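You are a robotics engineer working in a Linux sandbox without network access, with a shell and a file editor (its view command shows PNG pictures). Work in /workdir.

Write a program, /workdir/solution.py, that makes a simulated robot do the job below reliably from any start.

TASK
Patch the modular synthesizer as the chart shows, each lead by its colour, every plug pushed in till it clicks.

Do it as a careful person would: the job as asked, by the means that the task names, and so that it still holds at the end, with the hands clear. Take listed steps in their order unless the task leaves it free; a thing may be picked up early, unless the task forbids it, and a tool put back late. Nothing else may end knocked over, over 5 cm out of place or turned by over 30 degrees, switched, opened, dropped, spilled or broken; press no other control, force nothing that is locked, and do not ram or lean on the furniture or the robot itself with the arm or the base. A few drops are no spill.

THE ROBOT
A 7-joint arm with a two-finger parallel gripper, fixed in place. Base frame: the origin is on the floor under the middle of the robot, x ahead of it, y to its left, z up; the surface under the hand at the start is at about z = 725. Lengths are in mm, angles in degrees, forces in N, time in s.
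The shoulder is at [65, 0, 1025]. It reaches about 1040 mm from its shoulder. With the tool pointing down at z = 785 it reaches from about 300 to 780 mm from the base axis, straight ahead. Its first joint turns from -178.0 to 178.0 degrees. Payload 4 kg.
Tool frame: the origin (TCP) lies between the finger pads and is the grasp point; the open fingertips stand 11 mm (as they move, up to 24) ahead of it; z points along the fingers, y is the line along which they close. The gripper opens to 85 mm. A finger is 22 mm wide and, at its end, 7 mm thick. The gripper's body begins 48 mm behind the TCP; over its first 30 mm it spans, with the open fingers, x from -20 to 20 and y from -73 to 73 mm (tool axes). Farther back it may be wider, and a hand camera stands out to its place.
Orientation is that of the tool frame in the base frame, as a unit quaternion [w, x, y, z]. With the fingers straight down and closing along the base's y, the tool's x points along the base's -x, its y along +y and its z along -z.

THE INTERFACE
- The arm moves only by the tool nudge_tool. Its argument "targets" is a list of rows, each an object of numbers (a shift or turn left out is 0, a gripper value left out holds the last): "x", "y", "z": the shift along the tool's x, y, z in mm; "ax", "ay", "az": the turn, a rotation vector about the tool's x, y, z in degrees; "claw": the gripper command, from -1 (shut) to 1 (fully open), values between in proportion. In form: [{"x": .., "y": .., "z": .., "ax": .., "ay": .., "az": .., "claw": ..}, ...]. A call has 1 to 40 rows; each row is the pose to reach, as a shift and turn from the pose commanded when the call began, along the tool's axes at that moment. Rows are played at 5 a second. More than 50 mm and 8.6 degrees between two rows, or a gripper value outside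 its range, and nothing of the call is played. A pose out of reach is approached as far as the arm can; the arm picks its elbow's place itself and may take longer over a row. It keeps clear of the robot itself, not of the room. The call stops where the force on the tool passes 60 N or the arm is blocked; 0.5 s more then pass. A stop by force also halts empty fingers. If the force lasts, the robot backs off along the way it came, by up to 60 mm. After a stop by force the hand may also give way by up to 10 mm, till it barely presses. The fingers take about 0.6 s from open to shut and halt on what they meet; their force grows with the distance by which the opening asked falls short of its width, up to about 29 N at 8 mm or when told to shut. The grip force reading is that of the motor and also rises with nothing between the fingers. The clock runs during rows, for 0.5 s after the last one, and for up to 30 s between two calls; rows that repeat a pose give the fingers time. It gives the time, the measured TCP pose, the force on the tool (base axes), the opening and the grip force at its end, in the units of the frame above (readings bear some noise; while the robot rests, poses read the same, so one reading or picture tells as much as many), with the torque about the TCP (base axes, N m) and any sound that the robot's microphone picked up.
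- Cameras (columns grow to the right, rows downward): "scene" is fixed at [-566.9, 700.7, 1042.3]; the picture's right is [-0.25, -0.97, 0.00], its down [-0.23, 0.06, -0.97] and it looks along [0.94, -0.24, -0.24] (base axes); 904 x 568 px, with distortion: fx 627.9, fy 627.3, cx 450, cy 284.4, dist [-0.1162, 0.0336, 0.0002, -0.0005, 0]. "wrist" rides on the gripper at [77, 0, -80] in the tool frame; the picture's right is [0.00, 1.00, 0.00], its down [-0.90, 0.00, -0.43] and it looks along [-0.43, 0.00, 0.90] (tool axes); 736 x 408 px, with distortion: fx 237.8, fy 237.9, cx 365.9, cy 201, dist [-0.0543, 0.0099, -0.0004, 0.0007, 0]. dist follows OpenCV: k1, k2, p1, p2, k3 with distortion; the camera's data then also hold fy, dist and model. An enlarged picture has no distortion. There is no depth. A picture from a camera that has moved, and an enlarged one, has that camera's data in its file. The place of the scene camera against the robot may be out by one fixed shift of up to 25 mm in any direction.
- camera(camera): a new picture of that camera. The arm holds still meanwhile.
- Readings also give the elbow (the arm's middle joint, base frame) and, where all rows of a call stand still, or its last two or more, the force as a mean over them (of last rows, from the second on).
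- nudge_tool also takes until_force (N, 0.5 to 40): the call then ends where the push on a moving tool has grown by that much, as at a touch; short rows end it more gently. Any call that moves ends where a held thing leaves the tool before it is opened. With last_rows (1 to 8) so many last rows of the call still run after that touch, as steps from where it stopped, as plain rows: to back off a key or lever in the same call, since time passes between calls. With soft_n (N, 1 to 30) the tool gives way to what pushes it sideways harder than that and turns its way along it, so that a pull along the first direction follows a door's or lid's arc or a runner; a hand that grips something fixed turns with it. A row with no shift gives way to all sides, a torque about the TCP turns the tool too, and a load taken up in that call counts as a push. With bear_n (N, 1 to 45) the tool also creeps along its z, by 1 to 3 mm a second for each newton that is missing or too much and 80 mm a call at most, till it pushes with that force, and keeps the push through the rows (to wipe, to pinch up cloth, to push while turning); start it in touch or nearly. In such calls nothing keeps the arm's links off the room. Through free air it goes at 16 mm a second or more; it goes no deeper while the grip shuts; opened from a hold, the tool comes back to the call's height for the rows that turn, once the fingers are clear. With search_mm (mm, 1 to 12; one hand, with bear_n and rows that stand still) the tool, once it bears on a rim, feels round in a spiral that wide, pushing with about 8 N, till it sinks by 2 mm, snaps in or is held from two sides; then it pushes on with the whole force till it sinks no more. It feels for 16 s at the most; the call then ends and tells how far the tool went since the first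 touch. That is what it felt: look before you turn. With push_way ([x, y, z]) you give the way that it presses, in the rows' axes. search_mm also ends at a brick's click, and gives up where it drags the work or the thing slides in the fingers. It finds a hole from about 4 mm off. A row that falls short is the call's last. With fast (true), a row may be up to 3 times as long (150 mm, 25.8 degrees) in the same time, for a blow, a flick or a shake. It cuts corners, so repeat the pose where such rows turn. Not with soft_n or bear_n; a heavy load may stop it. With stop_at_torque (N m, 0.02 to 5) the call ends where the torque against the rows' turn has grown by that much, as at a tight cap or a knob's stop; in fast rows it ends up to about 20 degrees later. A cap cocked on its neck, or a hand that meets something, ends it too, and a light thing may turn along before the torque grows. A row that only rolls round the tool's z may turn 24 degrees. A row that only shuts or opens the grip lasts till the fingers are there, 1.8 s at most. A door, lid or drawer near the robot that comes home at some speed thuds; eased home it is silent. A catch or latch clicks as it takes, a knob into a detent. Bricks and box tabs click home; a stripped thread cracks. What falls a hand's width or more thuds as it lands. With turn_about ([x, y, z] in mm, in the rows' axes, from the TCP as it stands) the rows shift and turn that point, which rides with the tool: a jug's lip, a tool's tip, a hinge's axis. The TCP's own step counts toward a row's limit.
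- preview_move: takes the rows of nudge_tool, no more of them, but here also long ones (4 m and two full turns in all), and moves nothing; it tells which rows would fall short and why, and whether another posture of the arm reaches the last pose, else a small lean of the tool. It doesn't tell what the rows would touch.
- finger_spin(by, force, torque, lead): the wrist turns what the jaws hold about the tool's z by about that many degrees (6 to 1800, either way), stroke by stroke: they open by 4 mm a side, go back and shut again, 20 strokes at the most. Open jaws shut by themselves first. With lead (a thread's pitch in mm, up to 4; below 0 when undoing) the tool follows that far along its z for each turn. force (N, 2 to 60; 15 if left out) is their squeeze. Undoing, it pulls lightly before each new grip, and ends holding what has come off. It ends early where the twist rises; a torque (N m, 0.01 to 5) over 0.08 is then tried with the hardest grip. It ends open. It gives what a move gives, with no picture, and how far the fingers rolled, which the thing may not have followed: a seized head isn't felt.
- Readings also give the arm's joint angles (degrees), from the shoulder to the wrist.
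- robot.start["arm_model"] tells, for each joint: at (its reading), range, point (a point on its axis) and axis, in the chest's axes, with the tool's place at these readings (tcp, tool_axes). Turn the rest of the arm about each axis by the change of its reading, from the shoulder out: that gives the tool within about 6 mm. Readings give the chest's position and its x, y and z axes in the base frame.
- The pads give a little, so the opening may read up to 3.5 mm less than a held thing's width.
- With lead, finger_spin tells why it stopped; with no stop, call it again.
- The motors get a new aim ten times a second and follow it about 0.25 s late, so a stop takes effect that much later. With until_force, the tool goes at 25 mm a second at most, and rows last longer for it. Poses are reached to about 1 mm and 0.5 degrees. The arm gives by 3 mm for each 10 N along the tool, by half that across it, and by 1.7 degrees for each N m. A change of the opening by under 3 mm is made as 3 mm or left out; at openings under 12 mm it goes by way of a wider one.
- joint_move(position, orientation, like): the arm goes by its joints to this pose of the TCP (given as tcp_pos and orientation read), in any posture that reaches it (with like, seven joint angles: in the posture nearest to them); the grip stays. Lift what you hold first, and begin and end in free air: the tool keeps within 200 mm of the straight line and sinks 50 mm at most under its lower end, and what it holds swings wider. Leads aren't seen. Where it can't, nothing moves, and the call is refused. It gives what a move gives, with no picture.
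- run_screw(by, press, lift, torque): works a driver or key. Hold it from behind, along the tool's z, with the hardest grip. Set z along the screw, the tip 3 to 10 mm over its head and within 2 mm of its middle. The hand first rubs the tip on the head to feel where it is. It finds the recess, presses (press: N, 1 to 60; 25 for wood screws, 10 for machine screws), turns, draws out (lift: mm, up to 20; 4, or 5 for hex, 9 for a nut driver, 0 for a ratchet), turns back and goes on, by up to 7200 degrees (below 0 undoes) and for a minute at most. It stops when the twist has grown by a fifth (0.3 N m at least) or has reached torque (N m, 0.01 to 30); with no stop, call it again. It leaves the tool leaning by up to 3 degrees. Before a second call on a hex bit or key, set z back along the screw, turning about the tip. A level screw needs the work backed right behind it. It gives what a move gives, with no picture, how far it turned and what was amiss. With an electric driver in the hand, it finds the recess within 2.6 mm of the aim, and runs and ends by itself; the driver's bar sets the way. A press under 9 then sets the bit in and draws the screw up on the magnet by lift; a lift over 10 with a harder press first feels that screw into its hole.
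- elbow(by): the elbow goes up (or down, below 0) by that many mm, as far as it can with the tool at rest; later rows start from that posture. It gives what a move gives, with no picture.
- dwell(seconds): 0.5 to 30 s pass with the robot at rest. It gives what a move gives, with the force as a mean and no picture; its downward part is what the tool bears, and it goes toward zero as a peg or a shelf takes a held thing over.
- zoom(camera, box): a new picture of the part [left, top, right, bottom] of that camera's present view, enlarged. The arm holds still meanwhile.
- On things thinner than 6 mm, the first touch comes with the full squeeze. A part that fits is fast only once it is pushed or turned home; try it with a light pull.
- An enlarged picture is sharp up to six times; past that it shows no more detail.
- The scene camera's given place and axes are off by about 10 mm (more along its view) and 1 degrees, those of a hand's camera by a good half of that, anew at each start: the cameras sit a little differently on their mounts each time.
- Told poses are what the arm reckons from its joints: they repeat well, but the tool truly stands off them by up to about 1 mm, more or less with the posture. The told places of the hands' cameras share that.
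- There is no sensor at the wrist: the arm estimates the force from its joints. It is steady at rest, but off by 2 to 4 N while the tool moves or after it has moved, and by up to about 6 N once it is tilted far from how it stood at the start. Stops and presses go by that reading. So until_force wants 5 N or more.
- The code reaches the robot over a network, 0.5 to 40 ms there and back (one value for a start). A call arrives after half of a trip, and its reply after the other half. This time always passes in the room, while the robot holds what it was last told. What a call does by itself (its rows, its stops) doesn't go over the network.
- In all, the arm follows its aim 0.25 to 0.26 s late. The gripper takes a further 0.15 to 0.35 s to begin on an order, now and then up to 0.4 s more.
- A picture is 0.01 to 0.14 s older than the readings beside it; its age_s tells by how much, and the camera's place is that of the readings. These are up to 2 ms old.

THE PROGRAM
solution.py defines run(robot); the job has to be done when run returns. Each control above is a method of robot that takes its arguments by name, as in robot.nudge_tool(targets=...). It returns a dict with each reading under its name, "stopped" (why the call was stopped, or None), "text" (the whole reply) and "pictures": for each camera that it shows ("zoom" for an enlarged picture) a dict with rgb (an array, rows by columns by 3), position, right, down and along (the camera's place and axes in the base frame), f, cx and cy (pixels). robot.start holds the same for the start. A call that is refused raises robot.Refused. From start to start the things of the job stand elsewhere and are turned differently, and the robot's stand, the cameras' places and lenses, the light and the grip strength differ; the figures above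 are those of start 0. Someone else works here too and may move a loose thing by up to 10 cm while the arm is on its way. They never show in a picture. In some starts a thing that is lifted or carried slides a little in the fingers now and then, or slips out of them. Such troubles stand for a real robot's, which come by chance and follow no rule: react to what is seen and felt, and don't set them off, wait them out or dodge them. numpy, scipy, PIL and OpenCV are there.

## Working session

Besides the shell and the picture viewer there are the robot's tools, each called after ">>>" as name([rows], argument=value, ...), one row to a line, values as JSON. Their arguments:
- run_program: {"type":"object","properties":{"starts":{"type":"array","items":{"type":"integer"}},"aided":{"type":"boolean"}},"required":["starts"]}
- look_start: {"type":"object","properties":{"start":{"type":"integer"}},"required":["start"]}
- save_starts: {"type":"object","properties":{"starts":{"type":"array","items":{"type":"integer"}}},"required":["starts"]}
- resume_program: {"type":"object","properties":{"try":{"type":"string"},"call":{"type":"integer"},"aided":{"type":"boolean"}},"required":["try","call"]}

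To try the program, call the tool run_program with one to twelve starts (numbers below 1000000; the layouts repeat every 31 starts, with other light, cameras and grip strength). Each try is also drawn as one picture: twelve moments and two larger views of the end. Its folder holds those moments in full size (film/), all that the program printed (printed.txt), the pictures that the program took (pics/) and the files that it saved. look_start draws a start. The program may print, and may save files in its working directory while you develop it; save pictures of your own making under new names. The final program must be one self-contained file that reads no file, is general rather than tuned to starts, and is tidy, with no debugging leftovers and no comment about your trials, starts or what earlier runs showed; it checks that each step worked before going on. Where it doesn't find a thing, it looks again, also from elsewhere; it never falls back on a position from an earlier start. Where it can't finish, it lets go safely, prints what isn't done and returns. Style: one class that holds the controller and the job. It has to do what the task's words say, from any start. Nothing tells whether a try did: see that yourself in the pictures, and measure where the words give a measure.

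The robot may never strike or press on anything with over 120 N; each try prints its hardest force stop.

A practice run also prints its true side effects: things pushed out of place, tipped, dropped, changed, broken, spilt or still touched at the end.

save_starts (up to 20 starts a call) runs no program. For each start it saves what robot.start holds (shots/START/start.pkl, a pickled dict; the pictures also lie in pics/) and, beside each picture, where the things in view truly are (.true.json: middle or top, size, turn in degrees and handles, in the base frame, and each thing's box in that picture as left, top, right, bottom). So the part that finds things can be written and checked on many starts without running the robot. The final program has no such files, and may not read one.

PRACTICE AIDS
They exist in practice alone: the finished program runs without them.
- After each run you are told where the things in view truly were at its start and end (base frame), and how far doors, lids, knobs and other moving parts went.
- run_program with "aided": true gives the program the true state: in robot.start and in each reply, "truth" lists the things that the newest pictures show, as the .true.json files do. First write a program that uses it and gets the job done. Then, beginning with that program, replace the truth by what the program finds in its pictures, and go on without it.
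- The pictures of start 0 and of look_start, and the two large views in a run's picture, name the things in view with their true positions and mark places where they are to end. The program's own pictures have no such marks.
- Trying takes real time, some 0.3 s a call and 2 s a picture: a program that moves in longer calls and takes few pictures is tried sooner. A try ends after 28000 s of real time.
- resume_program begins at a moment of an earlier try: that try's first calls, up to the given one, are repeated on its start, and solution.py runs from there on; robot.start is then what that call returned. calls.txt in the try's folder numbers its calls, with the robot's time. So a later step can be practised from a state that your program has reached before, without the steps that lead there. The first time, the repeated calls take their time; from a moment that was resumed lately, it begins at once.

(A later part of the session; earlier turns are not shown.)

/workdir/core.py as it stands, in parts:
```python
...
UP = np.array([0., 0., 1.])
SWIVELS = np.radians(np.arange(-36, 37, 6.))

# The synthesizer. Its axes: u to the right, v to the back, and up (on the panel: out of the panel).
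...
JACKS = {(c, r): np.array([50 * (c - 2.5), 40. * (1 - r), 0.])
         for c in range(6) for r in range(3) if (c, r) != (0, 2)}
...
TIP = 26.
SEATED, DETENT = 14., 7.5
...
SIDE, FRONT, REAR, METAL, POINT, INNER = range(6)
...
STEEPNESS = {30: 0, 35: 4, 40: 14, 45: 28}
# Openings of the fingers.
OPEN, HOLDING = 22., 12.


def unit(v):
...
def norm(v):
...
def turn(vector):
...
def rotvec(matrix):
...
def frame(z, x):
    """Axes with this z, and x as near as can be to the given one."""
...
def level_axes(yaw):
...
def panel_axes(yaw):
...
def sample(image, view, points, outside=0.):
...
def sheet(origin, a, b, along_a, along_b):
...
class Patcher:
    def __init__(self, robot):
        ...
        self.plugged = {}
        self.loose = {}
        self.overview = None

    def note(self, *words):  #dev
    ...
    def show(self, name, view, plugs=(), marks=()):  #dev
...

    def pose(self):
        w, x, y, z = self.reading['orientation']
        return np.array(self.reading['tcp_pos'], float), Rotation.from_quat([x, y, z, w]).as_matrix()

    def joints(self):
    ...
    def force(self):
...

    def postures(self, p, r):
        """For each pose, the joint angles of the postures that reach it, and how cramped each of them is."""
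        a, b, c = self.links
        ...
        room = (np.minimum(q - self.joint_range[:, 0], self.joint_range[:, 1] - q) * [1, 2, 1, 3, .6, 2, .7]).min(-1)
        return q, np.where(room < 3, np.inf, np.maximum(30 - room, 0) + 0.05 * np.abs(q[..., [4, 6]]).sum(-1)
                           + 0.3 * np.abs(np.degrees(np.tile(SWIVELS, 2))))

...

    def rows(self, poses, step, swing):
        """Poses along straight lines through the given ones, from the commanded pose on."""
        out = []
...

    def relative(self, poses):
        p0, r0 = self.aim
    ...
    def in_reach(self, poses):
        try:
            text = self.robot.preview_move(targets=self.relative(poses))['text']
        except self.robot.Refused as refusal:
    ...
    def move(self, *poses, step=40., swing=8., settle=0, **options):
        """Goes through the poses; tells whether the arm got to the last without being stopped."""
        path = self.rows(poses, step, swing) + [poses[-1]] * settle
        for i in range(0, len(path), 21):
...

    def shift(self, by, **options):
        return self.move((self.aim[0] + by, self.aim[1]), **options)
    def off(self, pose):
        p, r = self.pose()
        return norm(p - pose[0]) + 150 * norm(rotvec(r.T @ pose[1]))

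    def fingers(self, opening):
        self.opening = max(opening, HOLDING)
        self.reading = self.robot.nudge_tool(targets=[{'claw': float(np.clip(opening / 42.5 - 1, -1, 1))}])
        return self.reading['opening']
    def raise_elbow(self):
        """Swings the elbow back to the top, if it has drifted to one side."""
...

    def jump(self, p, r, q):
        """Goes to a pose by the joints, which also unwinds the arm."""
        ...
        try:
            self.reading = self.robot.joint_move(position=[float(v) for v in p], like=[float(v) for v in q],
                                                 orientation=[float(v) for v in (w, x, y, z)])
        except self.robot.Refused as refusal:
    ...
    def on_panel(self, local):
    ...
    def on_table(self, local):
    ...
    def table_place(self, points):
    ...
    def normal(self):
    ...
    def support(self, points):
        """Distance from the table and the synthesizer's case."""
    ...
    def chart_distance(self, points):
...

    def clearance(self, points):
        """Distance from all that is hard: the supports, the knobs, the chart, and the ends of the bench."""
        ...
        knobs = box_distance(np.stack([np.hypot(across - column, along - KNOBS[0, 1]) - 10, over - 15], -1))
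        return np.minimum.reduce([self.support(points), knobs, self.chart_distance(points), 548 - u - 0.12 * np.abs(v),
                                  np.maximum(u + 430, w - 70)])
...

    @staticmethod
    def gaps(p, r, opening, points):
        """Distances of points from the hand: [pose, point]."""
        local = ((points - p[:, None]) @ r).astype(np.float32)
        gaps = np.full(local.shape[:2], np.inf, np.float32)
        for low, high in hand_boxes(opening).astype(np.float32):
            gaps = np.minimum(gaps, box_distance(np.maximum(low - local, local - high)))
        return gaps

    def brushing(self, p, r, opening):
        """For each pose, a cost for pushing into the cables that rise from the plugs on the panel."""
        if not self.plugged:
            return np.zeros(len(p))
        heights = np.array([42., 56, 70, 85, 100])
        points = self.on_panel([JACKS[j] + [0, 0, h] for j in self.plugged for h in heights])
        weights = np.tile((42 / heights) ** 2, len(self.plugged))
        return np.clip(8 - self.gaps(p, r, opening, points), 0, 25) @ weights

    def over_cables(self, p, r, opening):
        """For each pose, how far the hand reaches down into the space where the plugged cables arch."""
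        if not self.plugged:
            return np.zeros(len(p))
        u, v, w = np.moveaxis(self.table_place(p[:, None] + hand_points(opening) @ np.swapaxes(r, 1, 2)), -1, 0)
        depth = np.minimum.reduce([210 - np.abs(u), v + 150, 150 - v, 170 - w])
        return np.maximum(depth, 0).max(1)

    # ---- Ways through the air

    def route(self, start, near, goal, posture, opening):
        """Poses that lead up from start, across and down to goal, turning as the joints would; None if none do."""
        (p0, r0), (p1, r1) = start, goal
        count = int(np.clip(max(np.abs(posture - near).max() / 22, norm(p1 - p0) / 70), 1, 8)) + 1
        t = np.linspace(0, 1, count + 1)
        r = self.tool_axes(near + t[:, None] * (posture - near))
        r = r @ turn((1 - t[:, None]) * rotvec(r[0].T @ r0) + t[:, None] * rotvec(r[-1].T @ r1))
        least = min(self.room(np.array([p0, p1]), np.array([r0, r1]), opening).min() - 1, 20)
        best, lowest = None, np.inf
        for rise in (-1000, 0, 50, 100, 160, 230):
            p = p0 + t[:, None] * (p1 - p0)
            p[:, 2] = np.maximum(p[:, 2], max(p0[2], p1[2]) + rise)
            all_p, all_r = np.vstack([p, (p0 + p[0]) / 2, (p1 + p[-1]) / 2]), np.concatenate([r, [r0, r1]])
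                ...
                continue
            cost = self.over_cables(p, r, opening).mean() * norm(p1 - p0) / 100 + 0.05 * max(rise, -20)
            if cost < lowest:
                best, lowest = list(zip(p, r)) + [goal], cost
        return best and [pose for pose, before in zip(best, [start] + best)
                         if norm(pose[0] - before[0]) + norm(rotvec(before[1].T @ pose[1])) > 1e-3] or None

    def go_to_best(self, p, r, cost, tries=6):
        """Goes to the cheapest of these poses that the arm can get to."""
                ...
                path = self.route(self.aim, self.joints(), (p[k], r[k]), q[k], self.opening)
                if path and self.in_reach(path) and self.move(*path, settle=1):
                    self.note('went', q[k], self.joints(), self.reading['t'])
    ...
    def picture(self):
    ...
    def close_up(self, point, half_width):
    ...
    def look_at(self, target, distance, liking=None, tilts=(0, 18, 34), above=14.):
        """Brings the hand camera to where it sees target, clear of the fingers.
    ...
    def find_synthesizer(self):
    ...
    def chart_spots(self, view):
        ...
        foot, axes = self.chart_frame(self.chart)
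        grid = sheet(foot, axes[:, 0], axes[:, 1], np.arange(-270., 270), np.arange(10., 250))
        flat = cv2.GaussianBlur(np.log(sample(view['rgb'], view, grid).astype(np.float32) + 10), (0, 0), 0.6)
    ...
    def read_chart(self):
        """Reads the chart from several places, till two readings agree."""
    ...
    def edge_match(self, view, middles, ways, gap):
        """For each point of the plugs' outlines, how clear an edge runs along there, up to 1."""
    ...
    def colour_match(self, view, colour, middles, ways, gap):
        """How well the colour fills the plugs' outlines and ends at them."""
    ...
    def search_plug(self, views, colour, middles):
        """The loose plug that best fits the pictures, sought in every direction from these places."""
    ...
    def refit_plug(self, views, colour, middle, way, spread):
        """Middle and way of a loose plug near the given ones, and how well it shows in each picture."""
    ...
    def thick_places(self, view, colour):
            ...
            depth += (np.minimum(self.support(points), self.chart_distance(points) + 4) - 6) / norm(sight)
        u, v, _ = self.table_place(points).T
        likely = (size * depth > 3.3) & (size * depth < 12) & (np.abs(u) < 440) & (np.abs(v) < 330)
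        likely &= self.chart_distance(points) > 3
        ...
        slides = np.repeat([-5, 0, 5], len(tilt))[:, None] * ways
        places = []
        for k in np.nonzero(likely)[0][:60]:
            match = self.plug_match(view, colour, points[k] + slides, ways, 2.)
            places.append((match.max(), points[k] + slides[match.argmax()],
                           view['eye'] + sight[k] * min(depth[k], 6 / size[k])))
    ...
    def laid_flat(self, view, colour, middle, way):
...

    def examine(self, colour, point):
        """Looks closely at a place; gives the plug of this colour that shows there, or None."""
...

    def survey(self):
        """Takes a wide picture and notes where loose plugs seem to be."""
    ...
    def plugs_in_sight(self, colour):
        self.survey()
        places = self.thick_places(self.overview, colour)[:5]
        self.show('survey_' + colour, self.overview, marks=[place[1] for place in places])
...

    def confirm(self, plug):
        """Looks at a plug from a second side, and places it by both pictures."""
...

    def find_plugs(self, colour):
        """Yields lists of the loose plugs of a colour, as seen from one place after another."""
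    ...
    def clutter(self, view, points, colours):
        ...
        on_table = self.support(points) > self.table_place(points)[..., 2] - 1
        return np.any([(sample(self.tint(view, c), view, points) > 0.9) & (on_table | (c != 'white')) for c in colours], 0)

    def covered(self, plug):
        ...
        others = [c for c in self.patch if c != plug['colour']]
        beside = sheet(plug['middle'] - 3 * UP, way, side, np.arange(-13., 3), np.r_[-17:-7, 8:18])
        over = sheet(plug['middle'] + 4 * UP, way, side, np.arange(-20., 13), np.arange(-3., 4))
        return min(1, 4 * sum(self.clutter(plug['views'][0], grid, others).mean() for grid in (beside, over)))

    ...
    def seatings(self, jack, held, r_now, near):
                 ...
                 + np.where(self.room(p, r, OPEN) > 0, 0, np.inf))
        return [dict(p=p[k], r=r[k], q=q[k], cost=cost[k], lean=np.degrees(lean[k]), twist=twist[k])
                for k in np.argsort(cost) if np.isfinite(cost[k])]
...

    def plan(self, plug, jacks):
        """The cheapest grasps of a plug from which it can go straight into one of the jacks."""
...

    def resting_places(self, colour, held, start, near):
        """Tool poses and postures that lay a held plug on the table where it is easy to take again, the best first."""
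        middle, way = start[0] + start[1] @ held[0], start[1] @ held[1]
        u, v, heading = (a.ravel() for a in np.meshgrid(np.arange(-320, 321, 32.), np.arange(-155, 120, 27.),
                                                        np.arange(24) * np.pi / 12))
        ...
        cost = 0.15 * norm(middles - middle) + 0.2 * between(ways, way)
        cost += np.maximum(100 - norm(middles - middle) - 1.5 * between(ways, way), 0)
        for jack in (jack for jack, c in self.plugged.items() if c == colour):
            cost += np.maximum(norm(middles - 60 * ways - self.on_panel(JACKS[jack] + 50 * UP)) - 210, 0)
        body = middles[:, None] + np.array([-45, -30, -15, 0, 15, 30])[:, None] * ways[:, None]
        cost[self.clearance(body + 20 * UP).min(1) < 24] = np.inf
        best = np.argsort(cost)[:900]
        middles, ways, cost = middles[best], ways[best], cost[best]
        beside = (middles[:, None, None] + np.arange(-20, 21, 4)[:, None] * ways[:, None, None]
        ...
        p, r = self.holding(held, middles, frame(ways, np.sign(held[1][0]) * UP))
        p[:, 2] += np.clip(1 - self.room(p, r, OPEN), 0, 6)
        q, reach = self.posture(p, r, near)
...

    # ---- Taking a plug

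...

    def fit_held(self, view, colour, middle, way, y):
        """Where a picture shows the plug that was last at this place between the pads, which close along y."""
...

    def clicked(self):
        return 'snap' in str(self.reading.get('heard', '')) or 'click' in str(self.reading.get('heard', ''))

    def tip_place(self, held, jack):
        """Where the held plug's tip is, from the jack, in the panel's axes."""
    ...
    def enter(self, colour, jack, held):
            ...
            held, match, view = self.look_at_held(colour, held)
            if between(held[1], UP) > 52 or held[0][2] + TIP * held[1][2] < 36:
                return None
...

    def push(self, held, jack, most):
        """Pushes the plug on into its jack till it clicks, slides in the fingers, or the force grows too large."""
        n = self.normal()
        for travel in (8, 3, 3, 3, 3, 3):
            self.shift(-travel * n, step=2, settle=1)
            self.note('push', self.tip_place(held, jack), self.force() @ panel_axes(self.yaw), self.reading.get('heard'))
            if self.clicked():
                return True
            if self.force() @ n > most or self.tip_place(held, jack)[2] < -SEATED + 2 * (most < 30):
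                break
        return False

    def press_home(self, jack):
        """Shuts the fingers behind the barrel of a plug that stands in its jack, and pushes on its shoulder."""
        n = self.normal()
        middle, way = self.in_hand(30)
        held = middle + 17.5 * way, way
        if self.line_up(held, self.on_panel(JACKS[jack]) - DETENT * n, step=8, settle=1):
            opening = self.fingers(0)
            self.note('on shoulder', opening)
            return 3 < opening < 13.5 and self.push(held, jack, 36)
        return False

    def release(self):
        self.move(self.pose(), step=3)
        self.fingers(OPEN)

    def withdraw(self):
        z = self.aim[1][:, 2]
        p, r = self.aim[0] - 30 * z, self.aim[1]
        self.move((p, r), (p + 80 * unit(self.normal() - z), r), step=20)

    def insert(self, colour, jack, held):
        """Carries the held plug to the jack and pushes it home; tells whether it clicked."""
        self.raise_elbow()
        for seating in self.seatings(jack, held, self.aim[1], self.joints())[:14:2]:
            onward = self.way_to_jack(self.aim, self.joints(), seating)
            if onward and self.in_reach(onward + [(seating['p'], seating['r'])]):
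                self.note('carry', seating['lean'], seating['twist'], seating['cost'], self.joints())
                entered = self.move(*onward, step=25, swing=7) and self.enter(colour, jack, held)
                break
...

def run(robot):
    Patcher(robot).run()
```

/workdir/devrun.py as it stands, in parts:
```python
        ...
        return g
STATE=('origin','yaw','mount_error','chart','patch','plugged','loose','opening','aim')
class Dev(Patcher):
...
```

```bash
cd /workdir; cp core.py core_v1.py; cat > ed1.py <<'E'
s=open('core.py').read()
def rep(a,b,n=1):
    global s
    assert s.count(a)>=1,a
    assert n==0 or s.count(a)==n,(s.count(a),a)
    s=s.replace(a,b)
def between(a,b,new):
    global s
    i=s.index(a); j=s.index(b,i) if b else len(s)
    s=s[:i]+new+s[j:]
rep("SWIVELS = np.radians(np.arange(-36, 37, 6.))\n","""
# The arm: its joints' axes when it stands upright, the elbow's swings that plans allow, and the top of the mast by it.
JOINT_AXES = np.array([(0, 0, 1), (0, 1, 0), (0, 0, -1), (0, 1, 0), (0, 0, -1), (0, 1, 0), (0, 0, -1)], float)
SWIVELS = np.radians(np.arange(-24, 25, 6.))
MAST_TOP = np.array([-35., 152., 1200.])
""")
rep("OPEN, HOLDING = 22., 12.\n","OPEN, CAGE, HOLDING = 22., 18., 12.\n# How far a plug is carried from the jack that holds its twin.\nTETHER = 300.\n")
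rep("# Openings of the fingers.","# Angles of grasps that only serve to lay a plug down anew; below 0 the hand camera is on the cable's side.\nFROM_ABOVE = 45, 60, 75, 90, 105, 120, -60, -75, -105\n# Openings of the fingers.")
rep("        self.loose = {}\n        self.overview = None\n","        self.unclicked = set()\n        self.loose = {}\n        self.overview = self.tether = None\n        self.tried = []\n        self.clicked = self.popped = False\n")
rep("""    def pose(self):
""","""    def command(self, control, **arguments):
        \"\"\"Calls a control of the robot, keeps its readings, and notes a plug's click or its popping out.\"\"\"
        self.reading = getattr(self.robot, control)(**arguments)
        heard = str(self.reading.get('heard'))
        if heard != 'None': self.note('HEARD', heard)
        self.clicked |= 'snap' in heard or 'click' in heard
        self.popped |= 'pop' in heard

    def pose(self):
""")
rep("""    def postures(self, p, r):
""","""    def skeleton(self, q):
        \"\"\"A point on each joint's axis and then the TCP; the joints' axes; and the tool's axes.\"\"\"
        points, axes, r = [self.shoulder], [], np.eye(3)
        for angle, axis, length in zip(np.radians(q), JOINT_AXES, np.insert(self.links, (0, 0, 1, 2), 0)):
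            axes.append(r @ axis)
            r = r @ cv2.Rodrigues(angle * axis)[0]
            points.append(points[-1] + length * r[:, 2])
        return np.array(points), np.array(axes), r @ self.flange

    def arm_room(self, elbow, wrist, tcp):
        \"\"\"How clear the forearm and the hand are of the wall, the mast and the arm's own foot.\"\"\"
        def from_post(point, top):
            return np.hypot(norm((point - top)[..., :2]), np.maximum(point[..., 2] - top[2], 0))

        rooms = [self.wall_distance(elbow) - 55, self.wall_distance(wrist) - 50,
                 from_post((wrist + 2 * tcp) / 3, self.shoulder) - 130]
        rooms += [from_post(point, MAST_TOP) - 85 for point in ((elbow + 2 * wrist) / 3, wrist, (wrist + tcp) / 2, tcp)]
        return np.min(np.broadcast_arrays(*rooms), 0)

    def droop(self, points):
        \"\"\"How far the elbow of a skeleton stands under the highest place it could swing to.\"\"\"
        line, out = unit(points[5] - points[0]), points[3] - points[0]
        out = out - line * (out @ line)
        return norm(out) * norm(line[:2]) - out[2]

    def postures(self, p, r):
""")
rep("""        return q, np.where(room < 3, np.inf,""","""        clear = self.arm_room(self.shoulder + a * upper, self.shoulder + reach, p[:, None])
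        room = np.minimum(room, np.tile(clear, 2) / 2)
        return q, np.where(room < 3, np.inf,""")
rep("0.3 * np.abs(np.degrees(np.tile(SWIVELS, 2)))","0.5 * np.abs(np.degrees(np.tile(SWIVELS, 2)))")
between("    def rows(self, poses, step, swing):","    def relative(",'''    @staticmethod
    def rows(start, poses, step=40., swing=8.):
        """Poses along straight lines from start through the given ones."""
        out = []
        p0, r0 = start
        for p, r in poses:
            w = rotvec(r0.T @ r)
            n = int(np.ceil(max(1, norm(p - p0) / step, np.degrees(norm(w)) / swing) - 1e-6))
            out += [(p0 + (p - p0) * i / n, r0 @ turn(w * i / n)) for i in range(1, n + 1)]
            p0, r0 = p, r
        return out

    def rehearse(self, q, rows):
        """Plays rows on a model of the arm, which takes the shortest steps of its joints.

        Gives the last joint angles and the number of rows before the elbow wants raising; None if the arm can't follow.
        """
        pause = len(rows)
        points, axes, tool = self.skeleton(q)
        least = min(self.arm_room(*points[3::2]) - 5, 0)
        limits = np.minimum(self.joint_range[:, 0] + 2, q - 1), np.maximum(self.joint_range[:, 1] - 2, q + 1)
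        for k, (p, r) in enumerate(rows):
            raising = self.droop(points) > 50
            pause = min(pause, max(k, 4)) if raising else pause
            for step in range(30):
                jacobian = np.vstack([np.cross(axes, points[7] - points[:7]).T, 300 * axes.T])
                error = np.r_[p - points[7], 300 * rotvec(r @ tool.T)]
                change = jacobian.T @ np.linalg.solve(jacobian @ jacobian.T + 25 * np.eye(6), error)
                if raising and step > 1 and self.droop(points) > 14:
                    free = np.linalg.svd(jacobian)[2][-1]
                    change += 0.12 * free * np.sign(free[1] * np.cross(axes[1], points[3] - points[0])[2])
                elif norm(error) < 3 or step > 3 + 26 * raising:
                    break
                q = q + np.degrees(change) * min(1, 0.3 / np.abs(change).max())
                points, axes, tool = self.skeleton(q)
            if norm(error) > 8 or np.any(q < limits[0]) or np.any(q > limits[1]) or self.arm_room(*points[3::2]) < least:
                return None
        return q, pause

    def can_follow(self, q, start, path):
        """The joint angles at the end of a path, or None if there is no path or the arm can't follow it."""
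        rehearsal = path and self.rehearse(q, self.rows(start, path))
        return rehearsal[0] if rehearsal else None

''')
rep("targets=self.relative(poses))['text']","targets=self.relative(poses[::-1 - len(poses) // 40][::-1]))['text']")
between("        path = self.rows(poses, step, swing) +","    def shift(",'''        path = self.rows(self.aim, poses, step, swing) + [poses[-1]] * settle
        for i in range(0, len(path), 21):
            part = path[i:i + 21]
            self.command('nudge_tool', targets=self.relative(part), **options)
            self.aim = part[-1]
            if self.reading['stopped'] or self.off(self.aim) > 30:
                self.note('   move ended', str(self.reading['stopped'])[:90], self.off(self.aim), self.force(), self.joints())
                self.aim = self.pose()
                return False
        return True

    def travel(self, path, step=40., swing=8.):
        """Follows a path through the air, each leg checked beforehand, and raises the elbow between the legs."""
        rows = self.rows(self.aim, path, step, swing)
        while rows:
            self.raise_elbow()
            rehearsal = self.rehearse(self.joints(), rows)
            if not rehearsal:
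                self.note('   rehearsal failed', len(rows))
                return False
            count = rehearsal[1] if rehearsal[1] < len(rows) - 2 else len(rows)
            leg, rows = rows[:count], rows[count:]
            if not (self.in_reach(leg) and self.move(*leg, settle=1)):
                return False
        return True

''')
rep("self.reading = self.robot.nudge_tool(targets=[{'claw'","self.command('nudge_tool', targets=[{'claw'")
between("        p, r = self.pose()\n        line = unit(p - self.links[2]","    def jump(",'''        if self.droop(self.skeleton(self.joints())[0]) > 35:
            before, t = self.joints(), self.reading['t']  #dev
            try:
                self.command('elbow', by=300.)
            except self.robot.Refused:
                pass
            self.note('elbow', before, self.joints(), self.reading['t'] - t, self.off(self.aim))

''')
rep("""            self.reading = self.robot.joint_move(position=[float(v) for v in p], like=[float(v) for v in q],
                                                 orientation=[float(v) for v in (w, x, y, z)])""","""            self.command('joint_move', position=[float(v) for v in p], like=[float(v) for v in q],
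                         orientation=[float(v) for v in (w, x, y, z)])""")
rep("""    def clearance(self, points):""","""    def wall_distance(self, points):
        \"\"\"Distance from where the wall at the bench's right end may be.\"\"\"
        u, v, _ = np.moveaxis(self.table_place(points), -1, 0)
        return 548 - u - 0.12 * np.abs(v)

    def clearance(self, points):""")
rep("self.chart_distance(points), 548 - u - 0.12 * np.abs(v),","self.chart_distance(points), self.wall_distance(points),")
rep("""            cost = self.over_cables(p, r, opening).mean() * norm(p1 - p0) / 100 + 0.05 * max(rise, -20)
""","""            cost = self.over_cables(p, r, opening).mean() * norm(p1 - p0) / 100 + 0.05 * max(rise, -20)
            if self.tether is not None:
                cost += 3 * max(norm(p - self.tether).max() - TETHER, 0)
""")
rep("if path and self.in_reach(path) and self.move(*path, settle=1):","if path and self.travel(path):")
rep("def go_to_best(self, p, r, cost, tries=6)","def go_to_best(self, p, r, cost, tries=10)")
rep("np.arange(-270., 270), np.arange(10., 250)","np.arange(-340., 340), np.arange(10., 260)")
# search
rep("""            places.append((match.max(), points[k]""","""            places.append((match.max() - doubt[k], points[k]""")
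rep("""        places = []
        for k in np.nonzero(likely)[0][:60]:""","""        doubt = 0.1 * (v < -230) + 0.1 * ((np.abs(np.abs(u) - 158) < 12) & (np.abs(v - 18) < 88) & (w > 12))
        places = []
        for k in np.nonzero(likely)[0][:80]:""")
rep("        u, v, _ = self.table_place(points).T\n","        u, v, w = self.table_place(points).T\n")
between("    def examine(self, colour, point):","    def survey(",'''    def examine(self, colour, point, reach=22.):
        """Looks closely at a place; gives the loose plug of this colour that shows there, or None."""
        view = self.close_up(point, 53 + reach)
        sight = unit(point - view['eye'])
        places = [place for place in self.thick_places(view, colour) if norm(np.cross(place[1] - view['eye'], sight)) < reach]
        for _, resting, by_size in places[:2]:
            middle, way, (match,) = self.search_plug([view], colour, np.array([resting, by_size]))
            lying = self.laid_flat(view, colour, middle, way)
            flat = lying[2] > max(match - 0.03, 0.68) and self.support(lying[0]) > 4
            if flat:
                middle, way, match = lying
            self.show('examine_' + colour, view, [(match, middle, way)])
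            if match > 0.5 and not self.in_a_jack(middle, way):
                return dict(colour=colour, middle=middle, way=way, match=match, flat=flat, views=[view])
        return None

    def in_a_jack(self, middle, way):
        """Whether a plug seen at this place is one of those that stand in the panel."""
        return way @ self.normal() < -0.7 and any(norm(self.on_panel(JACKS[jack] + 15 * UP) - middle) < 14
                                                  for jack in self.plugged)

''')
rep("self.thick_places(self.overview, colour)[:5]","self.thick_places(self.overview, colour)[:6]")
between("    def confirm(self, plug):","    def find_plugs(",'''    def cross_sights(self, plug, view):
        """Fits a plug to its last picture and to this one, whatever its distance in the former."""
        first = plug['views'][0]
        along = plug['middle'] + np.arange(-24, 61, 3.)[:, None] * unit(first['eye'] - plug['middle'])
        thick = cv2.distanceTransform(np.uint8(self.tint(view, plug['colour']) > 0.5), cv2.DIST_L2, 5)
        likely = sample(thick, view, along) * (self.support(along) > 2)
        return self.search_plug([view, first], plug['colour'], np.array([plug['middle'], along[likely.argmax()]]))

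    def look_from_aside(self, point, first, way):
        """Brings the camera to where it sees a thing that lies along way from another side than the view first."""
        ray = unit(first['eye'] - point)
        return self.look_at(point, 250, lambda t, r: 3 * np.maximum(28 - between(t, ray), 0) + 30 * np.abs(t @ way))

    def confirm(self, plug):
        """Looks at a plug from a second side, and places it by both pictures."""
        if not self.look_from_aside(plug['middle'], plug['views'][0], plug['way']):
            return False
        view = self.close_up(plug['middle'], 80)
        middle, way, match = self.cross_sights(plug, view)
        self.note('confirm', match, self.table_place(middle), way @ level_axes(self.yaw))
        self.show('confirm_' + plug['colour'], view, [(match[0], middle, way)])
        if match.min() < 0.45 or self.in_a_jack(middle, way):
            return False
        plug.update(middle=middle, way=way, match=match.min(), views=[view, plug['views'][0]])
        return True

    def look_again(self, plug):
        """Places a plug anew by a picture from where the hand is; tells whether it still shows."""
        colour, view = plug['colour'], self.close_up(plug['middle'], 60)
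        views = [view] + plug['views'][:2]
        middle, way, match = self.refit_plug(views, colour, plug['middle'], plug['way'], 1.)
        if match.min() < 0.58:
            middle, way, match = max((middle, way, match), self.cross_sights(plug, view), key=lambda fit: fit[2].min())
        lying = self.laid_flat(view, colour, middle, way)
        if norm(lying[0] - middle) < 2 and between(lying[1], way) < 5:
            middle, way = lying[:2]
        self.note('hover', match, lying[2], self.table_place(middle), way @ level_axes(self.yaw), self.joints())
        self.show('hover_' + colour, view, [(match[0], middle, way)])
        moved = self.examine(colour, plug['middle'], 40.) if match.min() < 0.5 else None
        if moved and moved['match'] > match[0]:
            self.note('moved', moved['match'], self.table_place(moved['middle']), moved['way'] @ level_axes(self.yaw))
            plug.update(moved)
            return True
        plug.update(middle=middle, way=way, views=views)
        return match[0] > 0.45

    def has_moved(self, plug):
        """Whether a plug between the open fingers clearly isn't where it was; if so, it is placed anew."""
        colour, view = plug['colour'], self.close_up(plug['middle'], 55)
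        kept = self.refit_plug([view], colour, plug['middle'], plug['way'], 0.3)
        middle, way, match = self.refit_plug([view], colour, plug['middle'], plug['way'], 3.) if kept[2][0] < 0.6 else kept
        self.note('straddling', kept[2], match, (middle - plug['middle']) @ self.aim[1], between(way, plug['way']))
        self.show('straddle_' + colour, view, [(match[0], middle, way)])
        if match[0] < max(kept[2][0] + 0.08, 0.55):
            return False
        moved = norm(middle - plug['middle']) > 3 or between(way, plug['way']) > 12
        plug.update(middle=middle, way=way, views=[view])
        return moved

    def trace_cable(self, views, colour, start, way, length):
        """Points along a cable from start on, 8 mm apart, and how clearly both pictures show each of them."""
        ridges = []
        for view in views:
            tint, scale = self.tint(view, colour), view['f'] / norm(start - view['eye'])
            ridges.append(cv2.GaussianBlur(tint, (0, 0), 1.3 * scale) - 0.5 * cv2.GaussianBlur(tint, (0, 0), 5 * scale))
        bend, around = np.radians([(0, 0)] + [(b, a) for b in (9, 20, 32) for a in range(0, 360, 30)]).T
        bends = np.column_stack([np.sin(bend) * np.cos(around), np.sin(bend) * np.sin(around), np.cos(bend)])
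        paths = start + np.mgrid[-2:3:2, -2:3:2, -2:3:2].reshape(3, -1).T[:, None]
        ways, score = np.tile(way, (len(paths), 1)), np.zeros(len(paths))
        for _ in range(int(length / 8)):
            onward = bends @ np.swapaxes(frame(ways, np.roll(ways, 1, -1) + 0.3), 1, 2)
            steps = paths[:, -1, None, None] + np.array([4, 8])[:, None] * onward[:, :, None]
            seen = np.array([sample(ridge, view, steps).mean(2) for ridge, view in zip(ridges, views)])
            total = (score[:, None] + seen.sum(0) + 2 * seen.min(0) - 2 * bend ** 2
                     - 0.3 * np.maximum(1 - self.support(steps[:, :, 1]), 0)).ravel()
            order = np.argsort(-total)[:3000]
            ends = steps[:, :, 1].reshape(-1, 3)[order]
            best = np.sort(np.unique(np.round(ends / 2), axis=0, return_index=True)[1])[:250]
            paths = np.concatenate([paths[order[best] // len(bends)], ends[best, None]], 1)
            ways, score = onward.reshape(-1, 3)[order[best]], total[order[best]]
        return paths[0], np.min([sample(ridge, view, paths[0]) for ridge, view in zip(ridges, views)], 0)

''')
rep("""        return min(1, 4 * sum(self.clutter(plug['views'][0], grid, others).mean() for grid in (beside, over)))""",
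"""        return min(1, 4 * sum(self.clutter(plug['views'][0], grid, colours).mean()
                              for grid, colours in ((beside, self.patch), (over, others))))""")
rep("np.r_[-17:-7, 8:18]","np.r_[-17:-9, 10:18]")
rep("""        return np.any([(sample(self.tint(view, c), view, points) > 0.9) & (on_table | (c != 'white')) for c in colours], 0)""",
"""        open_table = on_table & (self.support(points + 30 * unit(points - view['eye']) * [1, 1, 0]) > self.table_place(points)[..., 2] - 1)
        return np.any([(sample(self.tint(view, c), view, points) > 0.9) & (on_table | (c != 'white'))
                       & (open_table | (c not in ('red', 'orange'))) for c in colours], 0)""") if 0 else None
between("    def plan(self, plug, jacks):","    def resting_places(",'''    def direct_plans(self, plug, jacks, near=None):
        """(cost, grasp, seating) for the grasps from which a plug can go straight into one of the jacks.

        With near, only those in which the fingers close about along that line.
        """
        grasps = [(g['cost'] + STEEPNESS[g['angle']] + self.tried_before(plug, g), g) for g in self.grasps(plug, STEEPNESS)
                  if near is None or between(g['r'][:, 1], near) < 35]
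        plans = []
        for cost, grasp in sorted(grasps, key=lambda pair: pair[0])[:5]:
            for jack in jacks:
                far = 0.1 * norm(self.on_panel(JACKS[jack]) - plug['middle'])
                plans += [(cost + far + seating['cost'], grasp, seating)
                          for seating in self.seatings(jack, grasp['held'], grasp['r'], grasp['q'])[:7:3]]
        return sorted(plans, key=lambda plan: plan[0])[:12]

    def indirect_plans(self, plug, near=None):
        """(cost, grasp, None) for the grasps from which a plug has to be laid down and gripped anew."""
        plans = [(120 + g['cost'] + 0.2 * abs(abs(g['angle']) - 75) + 30 * (g['angle'] < 0) + self.tried_before(plug, g), g, None)
                 for g in self.grasps(plug, FROM_ABOVE) if near is None or between(g['r'][:, 1], near) < 35]
        return sorted(plans, key=lambda plan: plan[0])[:8]

    def tried_before(self, plug, grasp):
        """A cost for earlier grasps of this plug that came to nothing, the more so for those like this one."""
        return sum(20 + 45 * (norm(rotvec(r.T @ grasp['r'])) < 0.45)
                   for middle, r in self.tried if norm(middle - plug['middle']) < 25)

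    def goes_on(self, colour, grasp, seating, q):
        """Whether the arm could get on from a grasp, made with these joint angles, to a seating or else to the table."""
        lifted = grasp['p'] + 50 * UP, grasp['r']
        if seating:
            onward = self.way_to_jack(lifted, q, seating)
            return self.can_follow(q, lifted, onward and onward + [(seating['p'], seating['r'])]) is not None
        return self.way_to_table(colour, grasp['held'], lifted, q) is not None

''')
rep("return [dict(p=p[k], r=r[k], q=q[k], cost=cost[k], lean","return [dict(jack=jack, p=p[k], r=r[k], q=q[k], cost=cost[k], lean")
rep("""        cost += np.maximum(100 - norm(middles - middle) - 1.5 * between(ways, way), 0)
""","""        for before, _ in self.tried:
            cost += 0.5 * np.maximum(50 - norm(middles - before), 0)
""")
rep("np.arange(-155, 120, 27.)","np.arange(-150, 120, 25.)")
rep("""        cost[self.clearance(body + 20 * UP).min(1) < 24] = np.inf
""","""        cost[self.clearance(body + 20 * UP).min(1) < 24] = np.inf
        cost += np.maximum(-160 - self.table_place(body)[..., 1].min(1), 0)
""")
rep("np.clip(1 - self.room(p, r, OPEN), 0, 6)","np.clip(1 - self.room(p, r, OPEN), 0, 12)")
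between("    # ---- Taking a plug","    def fit_held(",'''    def way_to_table(self, colour, held, start, near):
        """A path to just over a place where the held plug can be laid down, and the pose that lays it there."""
        for cost, p, r, q in self.resting_places(colour, held, start, near):
            path = self.route(start, near, (p + 35 * UP - 25 * r @ held[1], r), q, HOLDING)
            if self.can_follow(near, start, path and path + [(p, r)]) is not None:
                self.note('   to table', cost, self.table_place(p), r @ held[1] @ level_axes(self.yaw))
                return path + [(p + 12 * UP, r)], (p, r)
        return None

    # ---- Taking a plug

    def holds(self):
        """Whether the fingers are shut on a plug's barrel."""
        return 9 < self.reading['opening'] < 13.5

    def go_over(self, colour, plans):
        """Goes to the hovering pose of the cheapest plan that the arm can carry out; gives its grasp, or None."""
        for cost, grasp, seating in sorted(plans, key=lambda plan: plan[0]):
            there = self.route(self.aim, self.joints(), (grasp['hover'], grasp['r']), grasp['q'], OPEN)
            q = self.can_follow(self.joints(), self.aim, there and there + [(grasp['p'], grasp['r'])])
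            if q is not None and self.goes_on(colour, grasp, seating, q) and self.travel(there):
                self.raise_elbow()
                self.note('plan', cost, grasp['angle'], grasp['q'], seating and (seating['jack'], seating['lean'], seating['twist']))
                if self.in_reach([(grasp['p'], grasp['r'])]):
                    return grasp
        return None

    def nearest_grasp(self, plug, angle):
        """The grasp of the plug, at about this angle, that is most like the way the hand stands; or None."""
        def swing(grasp):
            return np.degrees(norm(rotvec(self.aim[1].T @ grasp['r'])))

        angles = [a for a in {*STEEPNESS, *FROM_ABOVE} if abs(a - angle) <= 15]
        return min((g for g in self.grasps(plug, angles) if swing(g) < 35), default=None,
                   key=lambda g: g['cost'] + swing(g) + abs(g['angle'] - angle))

    def descend(self, grasp):
        """Brings the open fingers down to a grasp; tells whether they got there."""
        near = grasp['p'] + unit(grasp['hover'] - grasp['p']) * 14
        if self.move((near, grasp['r']), step=18):
            self.move((grasp['p'], grasp['r']), step=5, settle=1, until_force=12)
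        self.note('at grasp', (self.pose()[0] - grasp['p']) @ level_axes(self.yaw), self.force())
        return norm(self.pose()[0] - grasp['p']) < 4

    def skim(self, grasp):
        """Goes to a grasp near by, the fingers astride the lead and just clear of what it lies on."""
        p, r = (np.array(part) for part in zip(*self.rows(self.aim, [(grasp['p'], grasp['r'])], 12, 6)))
        p[:, 2] += np.clip(2.5 - self.room(p, r, OPEN), 0, 12)
        if self.room(p, r, OPEN).min() > -1 and self.travel(list(zip(p, r))):
            self.move((grasp['p'], grasp['r']), step=5, settle=1, until_force=12)
        self.note('skimmed', grasp['angle'], (self.pose()[0] - grasp['p']) @ level_axes(self.yaw), self.force())
        return self.off((grasp['p'], grasp['r'])) < 8

    def lift(self, plug, grasp):
        """Shuts the fingers that stand astride a plug, and lifts it. Gives the hold, or None."""
        for _ in range(2):
            if not self.has_moved(plug):
                break
            grasp = self.nearest_grasp(plug, grasp['angle'])
            if grasp is None or not self.skim(grasp):
                return None
        p, r = self.pose()
        self.fingers(0)
        self.note('shut', self.reading['opening'], self.reading['finger_force'])
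        held = r.T @ (plug['middle'] - p) * [1, 0, 1], unit(r.T @ plug['way'] * [1, 0, 1])
        if not 1.5 < self.reading['opening'] < 13.5:
            return None
        self.shift(50 * UP, step=18, settle=1)
        return self.look_at_held(plug['colour'], held)[0] if self.holds() else held

    def take(self, plug, jacks):
        """Takes a loose plug by its barrel or, if there is no way to, by its cable. Gives the hold, or None."""
        colour = plug['colour']
        for _ in range(3):
            plans = self.direct_plans(plug, jacks) + self.indirect_plans(plug)
            grasp = self.go_over(colour, [plan for plan in plans if plan[0] + 50 * self.covered(plug) < 240])
            if grasp is None:
                break
            self.tried.append((plug['middle'], grasp['r']))
            if not self.look_again(plug):
                return None
            grasp = self.nearest_grasp(plug, grasp['angle'])
            if grasp:
                return self.lift(plug, grasp) if self.descend(grasp) else None
        self.tried = self.tried[-1:]
        return self.take_cable(colour, plug['middle'] - 23 * plug['way'], -plug['way'], plug)

    def take_cable(self, colour, start, way, plug=None):
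        """Pinches the cable that leaves start along way: near its loose plug, or, if that is unseen, far along it.

        Gives a hold for where the loose plug seems to be, or None.
        """
        middle = start + 40 * way if plug else self.on_table([self.table_place(start)[0], -70, 50])
        if not self.look_at(middle, 260):
            return None
        views = [self.close_up(middle, 200) if plug else self.picture()]
        if not self.look_from_aside(middle, views[0], way):
            return None
        views.append(self.close_up(middle, 200) if plug else self.picture())
        points, clear = self.trace_cable(views, colour, start, way, 150 if plug else 340)
        self.note('CABLE', clear, self.table_place(points[::3]))
        self.show('cable_a', views[0], marks=points); self.show('cable_b', views[1], marks=points)  #dev
        others, plans = [c for c in self.patch if c != colour], []
        for k in range(1 if plug else 12, len(points) - 1, 2):
            if clear[k - 1:k + 2].mean() < 0.25 or clear[:k + 1].mean() < 0.2:
                continue
            along = unit(points[k - 1] - points[k + 1]) * (1 if plug else -1)
            end = plug['middle'] if plug else points[k] + 60 * along
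            piece = dict(middle=points[k] + 3 * along - UP * np.clip(self.support(points[k]) - 5, 0, 5), way=along)
            beside = sheet(points[k], along, unit(np.cross(along, UP)), np.arange(-11., 12), np.arange(-16., 17))
            crowded = min(self.clutter(view, beside, others).mean() for view in views)
            for grasp in self.grasps(piece, (65, 90, 115, -90))[:3]:
                chord = grasp['r'].T @ (end - points[k]) * [1, 0, 1]
                grasp['held'] = grasp['r'].T @ (end - grasp['p']), unit(chord)
                plans.append((grasp['cost'] + (3 if plug else -3) * k + 300 * crowded + 30 * (grasp['angle'] < 0)
                              + self.tried_before(piece, grasp), grasp, None))
        grasp = self.go_over(colour, sorted(plans, key=lambda plan: plan[0])[:10])
        if grasp is None:
            return None
        self.tried.append((grasp['p'] + 19 * grasp['r'][:, 2], grasp['r']))
        if not self.descend(grasp) or not 1.5 < self.fingers(0) < 13.5:
            self.note('pinch failed', self.reading['opening'])
            return None
        self.note('pinched', self.reading['opening'])
        self.shift(50 * UP, step=18, settle=1)
        return grasp['held']

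    def lay_down(self, colour, held):
        """Lays the held plug on the table and opens the fingers a little; gives the place, or None if it can't."""
        way = self.way_to_table(colour, held, self.aim, self.joints())
        if way is None or not self.travel(way[0], 25, 7):
            return None
        self.move(way[1], step=5, settle=1, until_force=10)
        self.fingers(CAGE)
        p, r = self.pose()
        self.loose[colour] = [(1., p + r @ held[0])]
        return p + r @ held[0]

    def regrip(self, colour, jacks, held):
        """Lays the held plug down and takes it again from behind; the fingers stay round it. Gives the hold, or None."""
        place = self.lay_down(colour, held)
        plug = place is not None and self.examine(colour, place, 45.)
        self.note('REGRIP', plug and (plug['match'], plug['flat'], self.table_place(plug['middle']), plug['way'] @ level_axes(self.yaw)))
        if not plug:
            return None
        closing = self.aim[1][:, 1]
        for _, grasp, seating in self.direct_plans(plug, jacks, closing) + self.indirect_plans(plug, closing):
            q = self.can_follow(self.joints(), self.aim, [(grasp['p'], grasp['r'])])
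            if q is not None and self.goes_on(colour, grasp, seating, q):
                self.tried.append((plug['middle'], grasp['r']))
                return self.lift(plug, grasp) if self.skim(grasp) else None
        return None

''')
between("    def clicked(self):","    def tip_place(",'''    def fit_for_jack(self, held):
        """Whether the plug stands far enough and straight enough out of the fingers to be plugged in."""
        return self.holds() and between(held[1], UP) < 52 and held[1][0] > 0 and held[0][2] + TIP * held[1][2] > 37

''')
rep("""            if between(held[1], UP) > 52 or held[0][2] + TIP * held[1][2] < 36:""","""            if not self.fit_for_jack(held):""")
between("    def push(self, held, jack, most):","def run(robot):",'''    def push(self, held, jack, most):
        """Pushes the plug on, with a slight twist to and fro, till it clicks, slides, or the force grows too large."""
        n, hole = self.normal(), self.on_panel(JACKS[jack])
        for travel in (self.tip_place(held, jack)[2] + DETENT + 3.5, 2.5, 2.5, 2.5, 2.5, 2.5, 2.5):
            p, r = self.aim[0] - travel * n, self.aim[1]
            twists = [turn(np.radians(angle) * n) for angle in (5, -5, 0)]
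            self.move(*[(hole + twist @ (p - hole), twist @ r) for twist in twists], step=3, swing=5, settle=1)
            self.note('push', self.tip_place(held, jack), self.force() @ panel_axes(self.yaw), self.reading.get('heard'))
            if self.clicked or self.force() @ n > most or self.tip_place(held, jack)[2] < -SEATED - 2:
                break
        self.move(self.pose(), step=3)
        self.fingers(OPEN)

    def press_home(self, jack):
        """Grips a plug that stands in its jack afresh, by its barrel or behind that, and pushes till it clicks."""
        for angle, behind, most in ((20, 0, 24), (8, 11, 32), (25, -2, 26), (8, 13, 38)):
            middle, way = self.in_hand(30)
            swing = turn([0, np.radians(angle - 30), 0])
            held = [0, 0, 20] + swing @ (middle + behind * way - [0, 0, 20]), swing @ way
            if not self.clicked and self.line_up(held, self.on_panel(JACKS[jack]) - DETENT * self.normal(), step=8, settle=1):
                opening = self.fingers(0)
                self.note('regripped in jack', angle, behind, opening)
                if 3.5 < opening < 13.5:
                    self.push(held, jack, most)
                self.fingers(OPEN)

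    def withdraw(self):
        """Opens the fingers and draws the hand back and up."""
        if abs(self.reading['opening'] - OPEN) > 3:
            self.fingers(OPEN)
        p, r = self.aim
        if self.table_place(p)[2] < 160:
            back = p + 30 * unit(0.3 * UP - r[:, 2])
            for way in (UP - r[:, 2], UP, UP + unit(self.shoulder - p), unit(self.shoulder - p)):
                path = [(back, r), (back + 80 * unit(way), r)]
                if self.room(path[1][0][None], r[None], OPEN)[0] > 5 and self.travel(path, 20):
                    return
            self.shift(40 * UP, step=20)

    def go_over_jack(self, jacks, held, avoid=()):
        """Carries the hand to over one of the jacks; gives the seating, or None. Leans near avoid are costly."""
        seatings = [(s['cost'] + 0.1 * norm(self.on_panel(JACKS[jack]) - self.aim[0])
                     + sum(40 * (between(s['r'][:, 1], other) < 35) for other in avoid), s)
                    for jack in jacks for s in self.seatings(jack, held, self.aim[1], self.joints())[::2]]
        for cost, seating in sorted(seatings, key=lambda pair: pair[0])[:12]:
            onward, seat = self.way_to_jack(self.aim, self.joints(), seating), (seating['p'], seating['r'])
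            if self.can_follow(self.joints(), self.aim, onward and onward + [seat]) is not None and self.travel(onward, 25, 7):
                self.raise_elbow()
                self.note('carry', seating['jack'], seating['lean'], seating['twist'], cost, self.joints())
                if self.in_reach([seat]):
                    return seating
        return None

    def insert(self, colour, jacks, held):
        """Carries the held plug to one of the jacks and pushes it home. Gives None if it went in, else the hold."""
        missed = []
        while len(missed) < 2 and self.fit_for_jack(held):
            seating = self.go_over_jack(jacks, held, missed)
            if seating is None:
                break
            jack, self.clicked = seating['jack'], False
            entered = self.enter(colour, jack, held)
            if entered:
                self.push(entered, jack, 20)
                self.press_home(jack)
                self.note('INSERTED' if self.clicked else 'UNCLICKED', colour, jack, self.joints(), self.reading['t'])
                self.plugged[jack], self.tried = colour, []
                if not self.clicked:
                    self.unclicked.add(jack)
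                return None
            self.note('NOT ENTERED', self.reading['opening'])
            self.shift(70 * self.normal(), step=18, settle=1)
            missed.append(seating['r'][:, 1])
            held = self.look_at_held(colour, held)[0]
        return held

    # ---- The job

    def pick_up(self, colour, jacks):
        """Finds a loose plug of the colour and takes it. Gives the hold, or None."""
        for plugs in self.find_plugs(colour):
            costs = [min([plan[0] for plan in self.direct_plans(plug, jacks)] + [170]) + 100 * self.covered(plug) for plug in plugs]
            self.note('costs', costs, [self.covered(plug) for plug in plugs])
            for k in np.argsort(costs):
                if plugs[k]['flat'] or self.confirm(plugs[k]):
                    return self.take(plugs[k], jacks)
        return None if self.tether is None else self.take_cable(colour, self.tether, self.normal())

    def plug_in(self, colour):
        """Makes one attempt to put a loose plug of the colour into a jack that the chart gives it."""
        jacks = [jack for jack in self.patch[colour] if jack not in self.plugged]
        twin = [jack for jack in self.patch[colour] if jack in self.plugged]
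        self.tether = self.on_panel(JACKS[twin[0]] + 35 * UP) if twin else None
        self.note('=====', colour, jacks, self.reading['t'])
        held = self.pick_up(colour, jacks)
        for regrips in range(4):
            held = held and self.insert(colour, jacks, held)
            if held is None or self.reading['opening'] < 1.5:
                break
            if regrips < 3:
                held = self.regrip(colour, jacks, held)
            else:
                self.lay_down(colour, held)
        self.tether = None
        self.withdraw()
        self.show('scene', None)

    def seat_match(self, view, jack):
        """How well a picture shows the jack's plug as fully in, and as stopped at the catch."""
        colour, n = self.plugged[jack], self.normal()
        places = np.array([(u, v, TIP - depth) for depth in (SEATED, DETENT) for u in (-.6, 0, .6) for v in (-.6, 0, .6)])
        middles, ways = self.on_panel(JACKS[jack] + places), np.tile(-n, (len(places), 1))
        edges, parts = self.edge_match(view, middles, ways, 0.8)
        match = edges[:, ~np.isin(parts, (METAL, POINT))].mean(1)
        if colour != 'white':
            match = 0.45 * match + 0.55 * self.colour_match(view, colour, middles, ways, 0.8)
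        return match.reshape(2, -1).max(1)

    def inspect(self):
        """Looks at the panel from several sides, and notes the plugs that aren't fully in."""
        matches = {jack: [] for jack in self.plugged}
        for towards in ((-.8, -.3, 1), (0, .1, 1), (.8, -.3, 1), (0, -1.3, 1)):
            if self.look_at(self.origin, 250, lambda t, r: 2 * between(t, level_axes(self.yaw) @ towards), tilts=(0, 18, 34, 48)):
                view = self.close_up(self.origin + 10 * UP, 185)
                self.show('inspect', view)
                for jack in self.plugged:
                    matches[jack].append(self.seat_match(view, jack))
        for jack in matches: self.note('seat', jack, self.plugged[jack], np.array(matches[jack]).T)
        self.popped = False

    def missing(self, colour):
        return [jack for jack in self.patch[colour] if jack not in self.plugged]

    def run(self):
        self.fingers(OPEN)
        if not self.find_synthesizer() or not self.read_chart():
            return
        for u in (240, -240):
            self.look_at(self.on_table([u, -30, 0]), 330)
            self.survey()
        self.patch_all()

    def patch_all(self):
        for _ in range(3):
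            for colour in ('white', 'yellow', 'orange', 'purple', 'blue', 'red', 'green'):
                self.tried = []
                for _ in range(6):
                    if self.missing(colour) and self.reading['t'] < 1100:
                        self.plug_in(colour)
        self.inspect()
        print('plugged', len(self.plugged), 'unclicked', self.unclicked, 't', self.reading['t'])


''')
open('core.py','w').write(s)
E
python ed1.py && sed -i "s/'plugged','loose','opening','aim')/'plugged','loose','opening','aim','tried','unclicked','tether')/" devrun.py && python -c "import devrun" && cat t.py | head -40
```

```text
from devrun import *
for s in (2,12,19,0,11,17):
  d=pickle.load(open(f'runs/010_start{s}/survey.pkl','rb'))
  c=offline(n=s); c.origin,c.yaw=d['origin'],d['yaw']; c.note=lambda *w:None; c.chart_leads(c.corrected(d['views'][3],d['mount']))
  c.patch={k:0 for k in list(HUES)+['white']}; c.hand_mask=lambda v:1
  for i,cols in ((5,('white','red','yellow')),(9,('green','purple','orange'))):
   v=c.corrected(d['views'][i],d['mount']); c.overview=v
   for col in cols:
    T=c.thick_places(v,col)
    for like,a,b in T[:2 if col=='yellow' else 1]:
        m,w,sc=c.search_plug([v],col,np.array([a,b])); m,w,fl=c.laid_flat(v,col,m,w); plug=dict(middle=m,way=w,colour=col,views=[v]); t1=time.time(); P=c.plan(plug,[(1,1),(3,0)]); t2=time.time()
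        G=c.grasps(plug,(75,90,105,-75)); R=G and c.resting_places(col,G[0]['held'],(G[0]['p'],G[0]['r']),G[0]['q'])
        print(s,col,fmt(c.table_place(m)[:2]),fmt((w@level_axes(c.yaw))[:2]),fmt([fl,c.covered(plug)]),fmt([(p[0],p[1]['cost'],p[1]['angle'],p[3]['lean']) for p in P[:1]]),G and fmt([G[0]['angle'],G[0]['cost']]),R and fmt([R[0][0],c.table_place(R[0][1])[:2],(R[0][2]@G[0]['held'][1]@level_axes(c.yaw))[:2]]),'%.2f %.2f'%(t2-t1,time.time()-t2))
```

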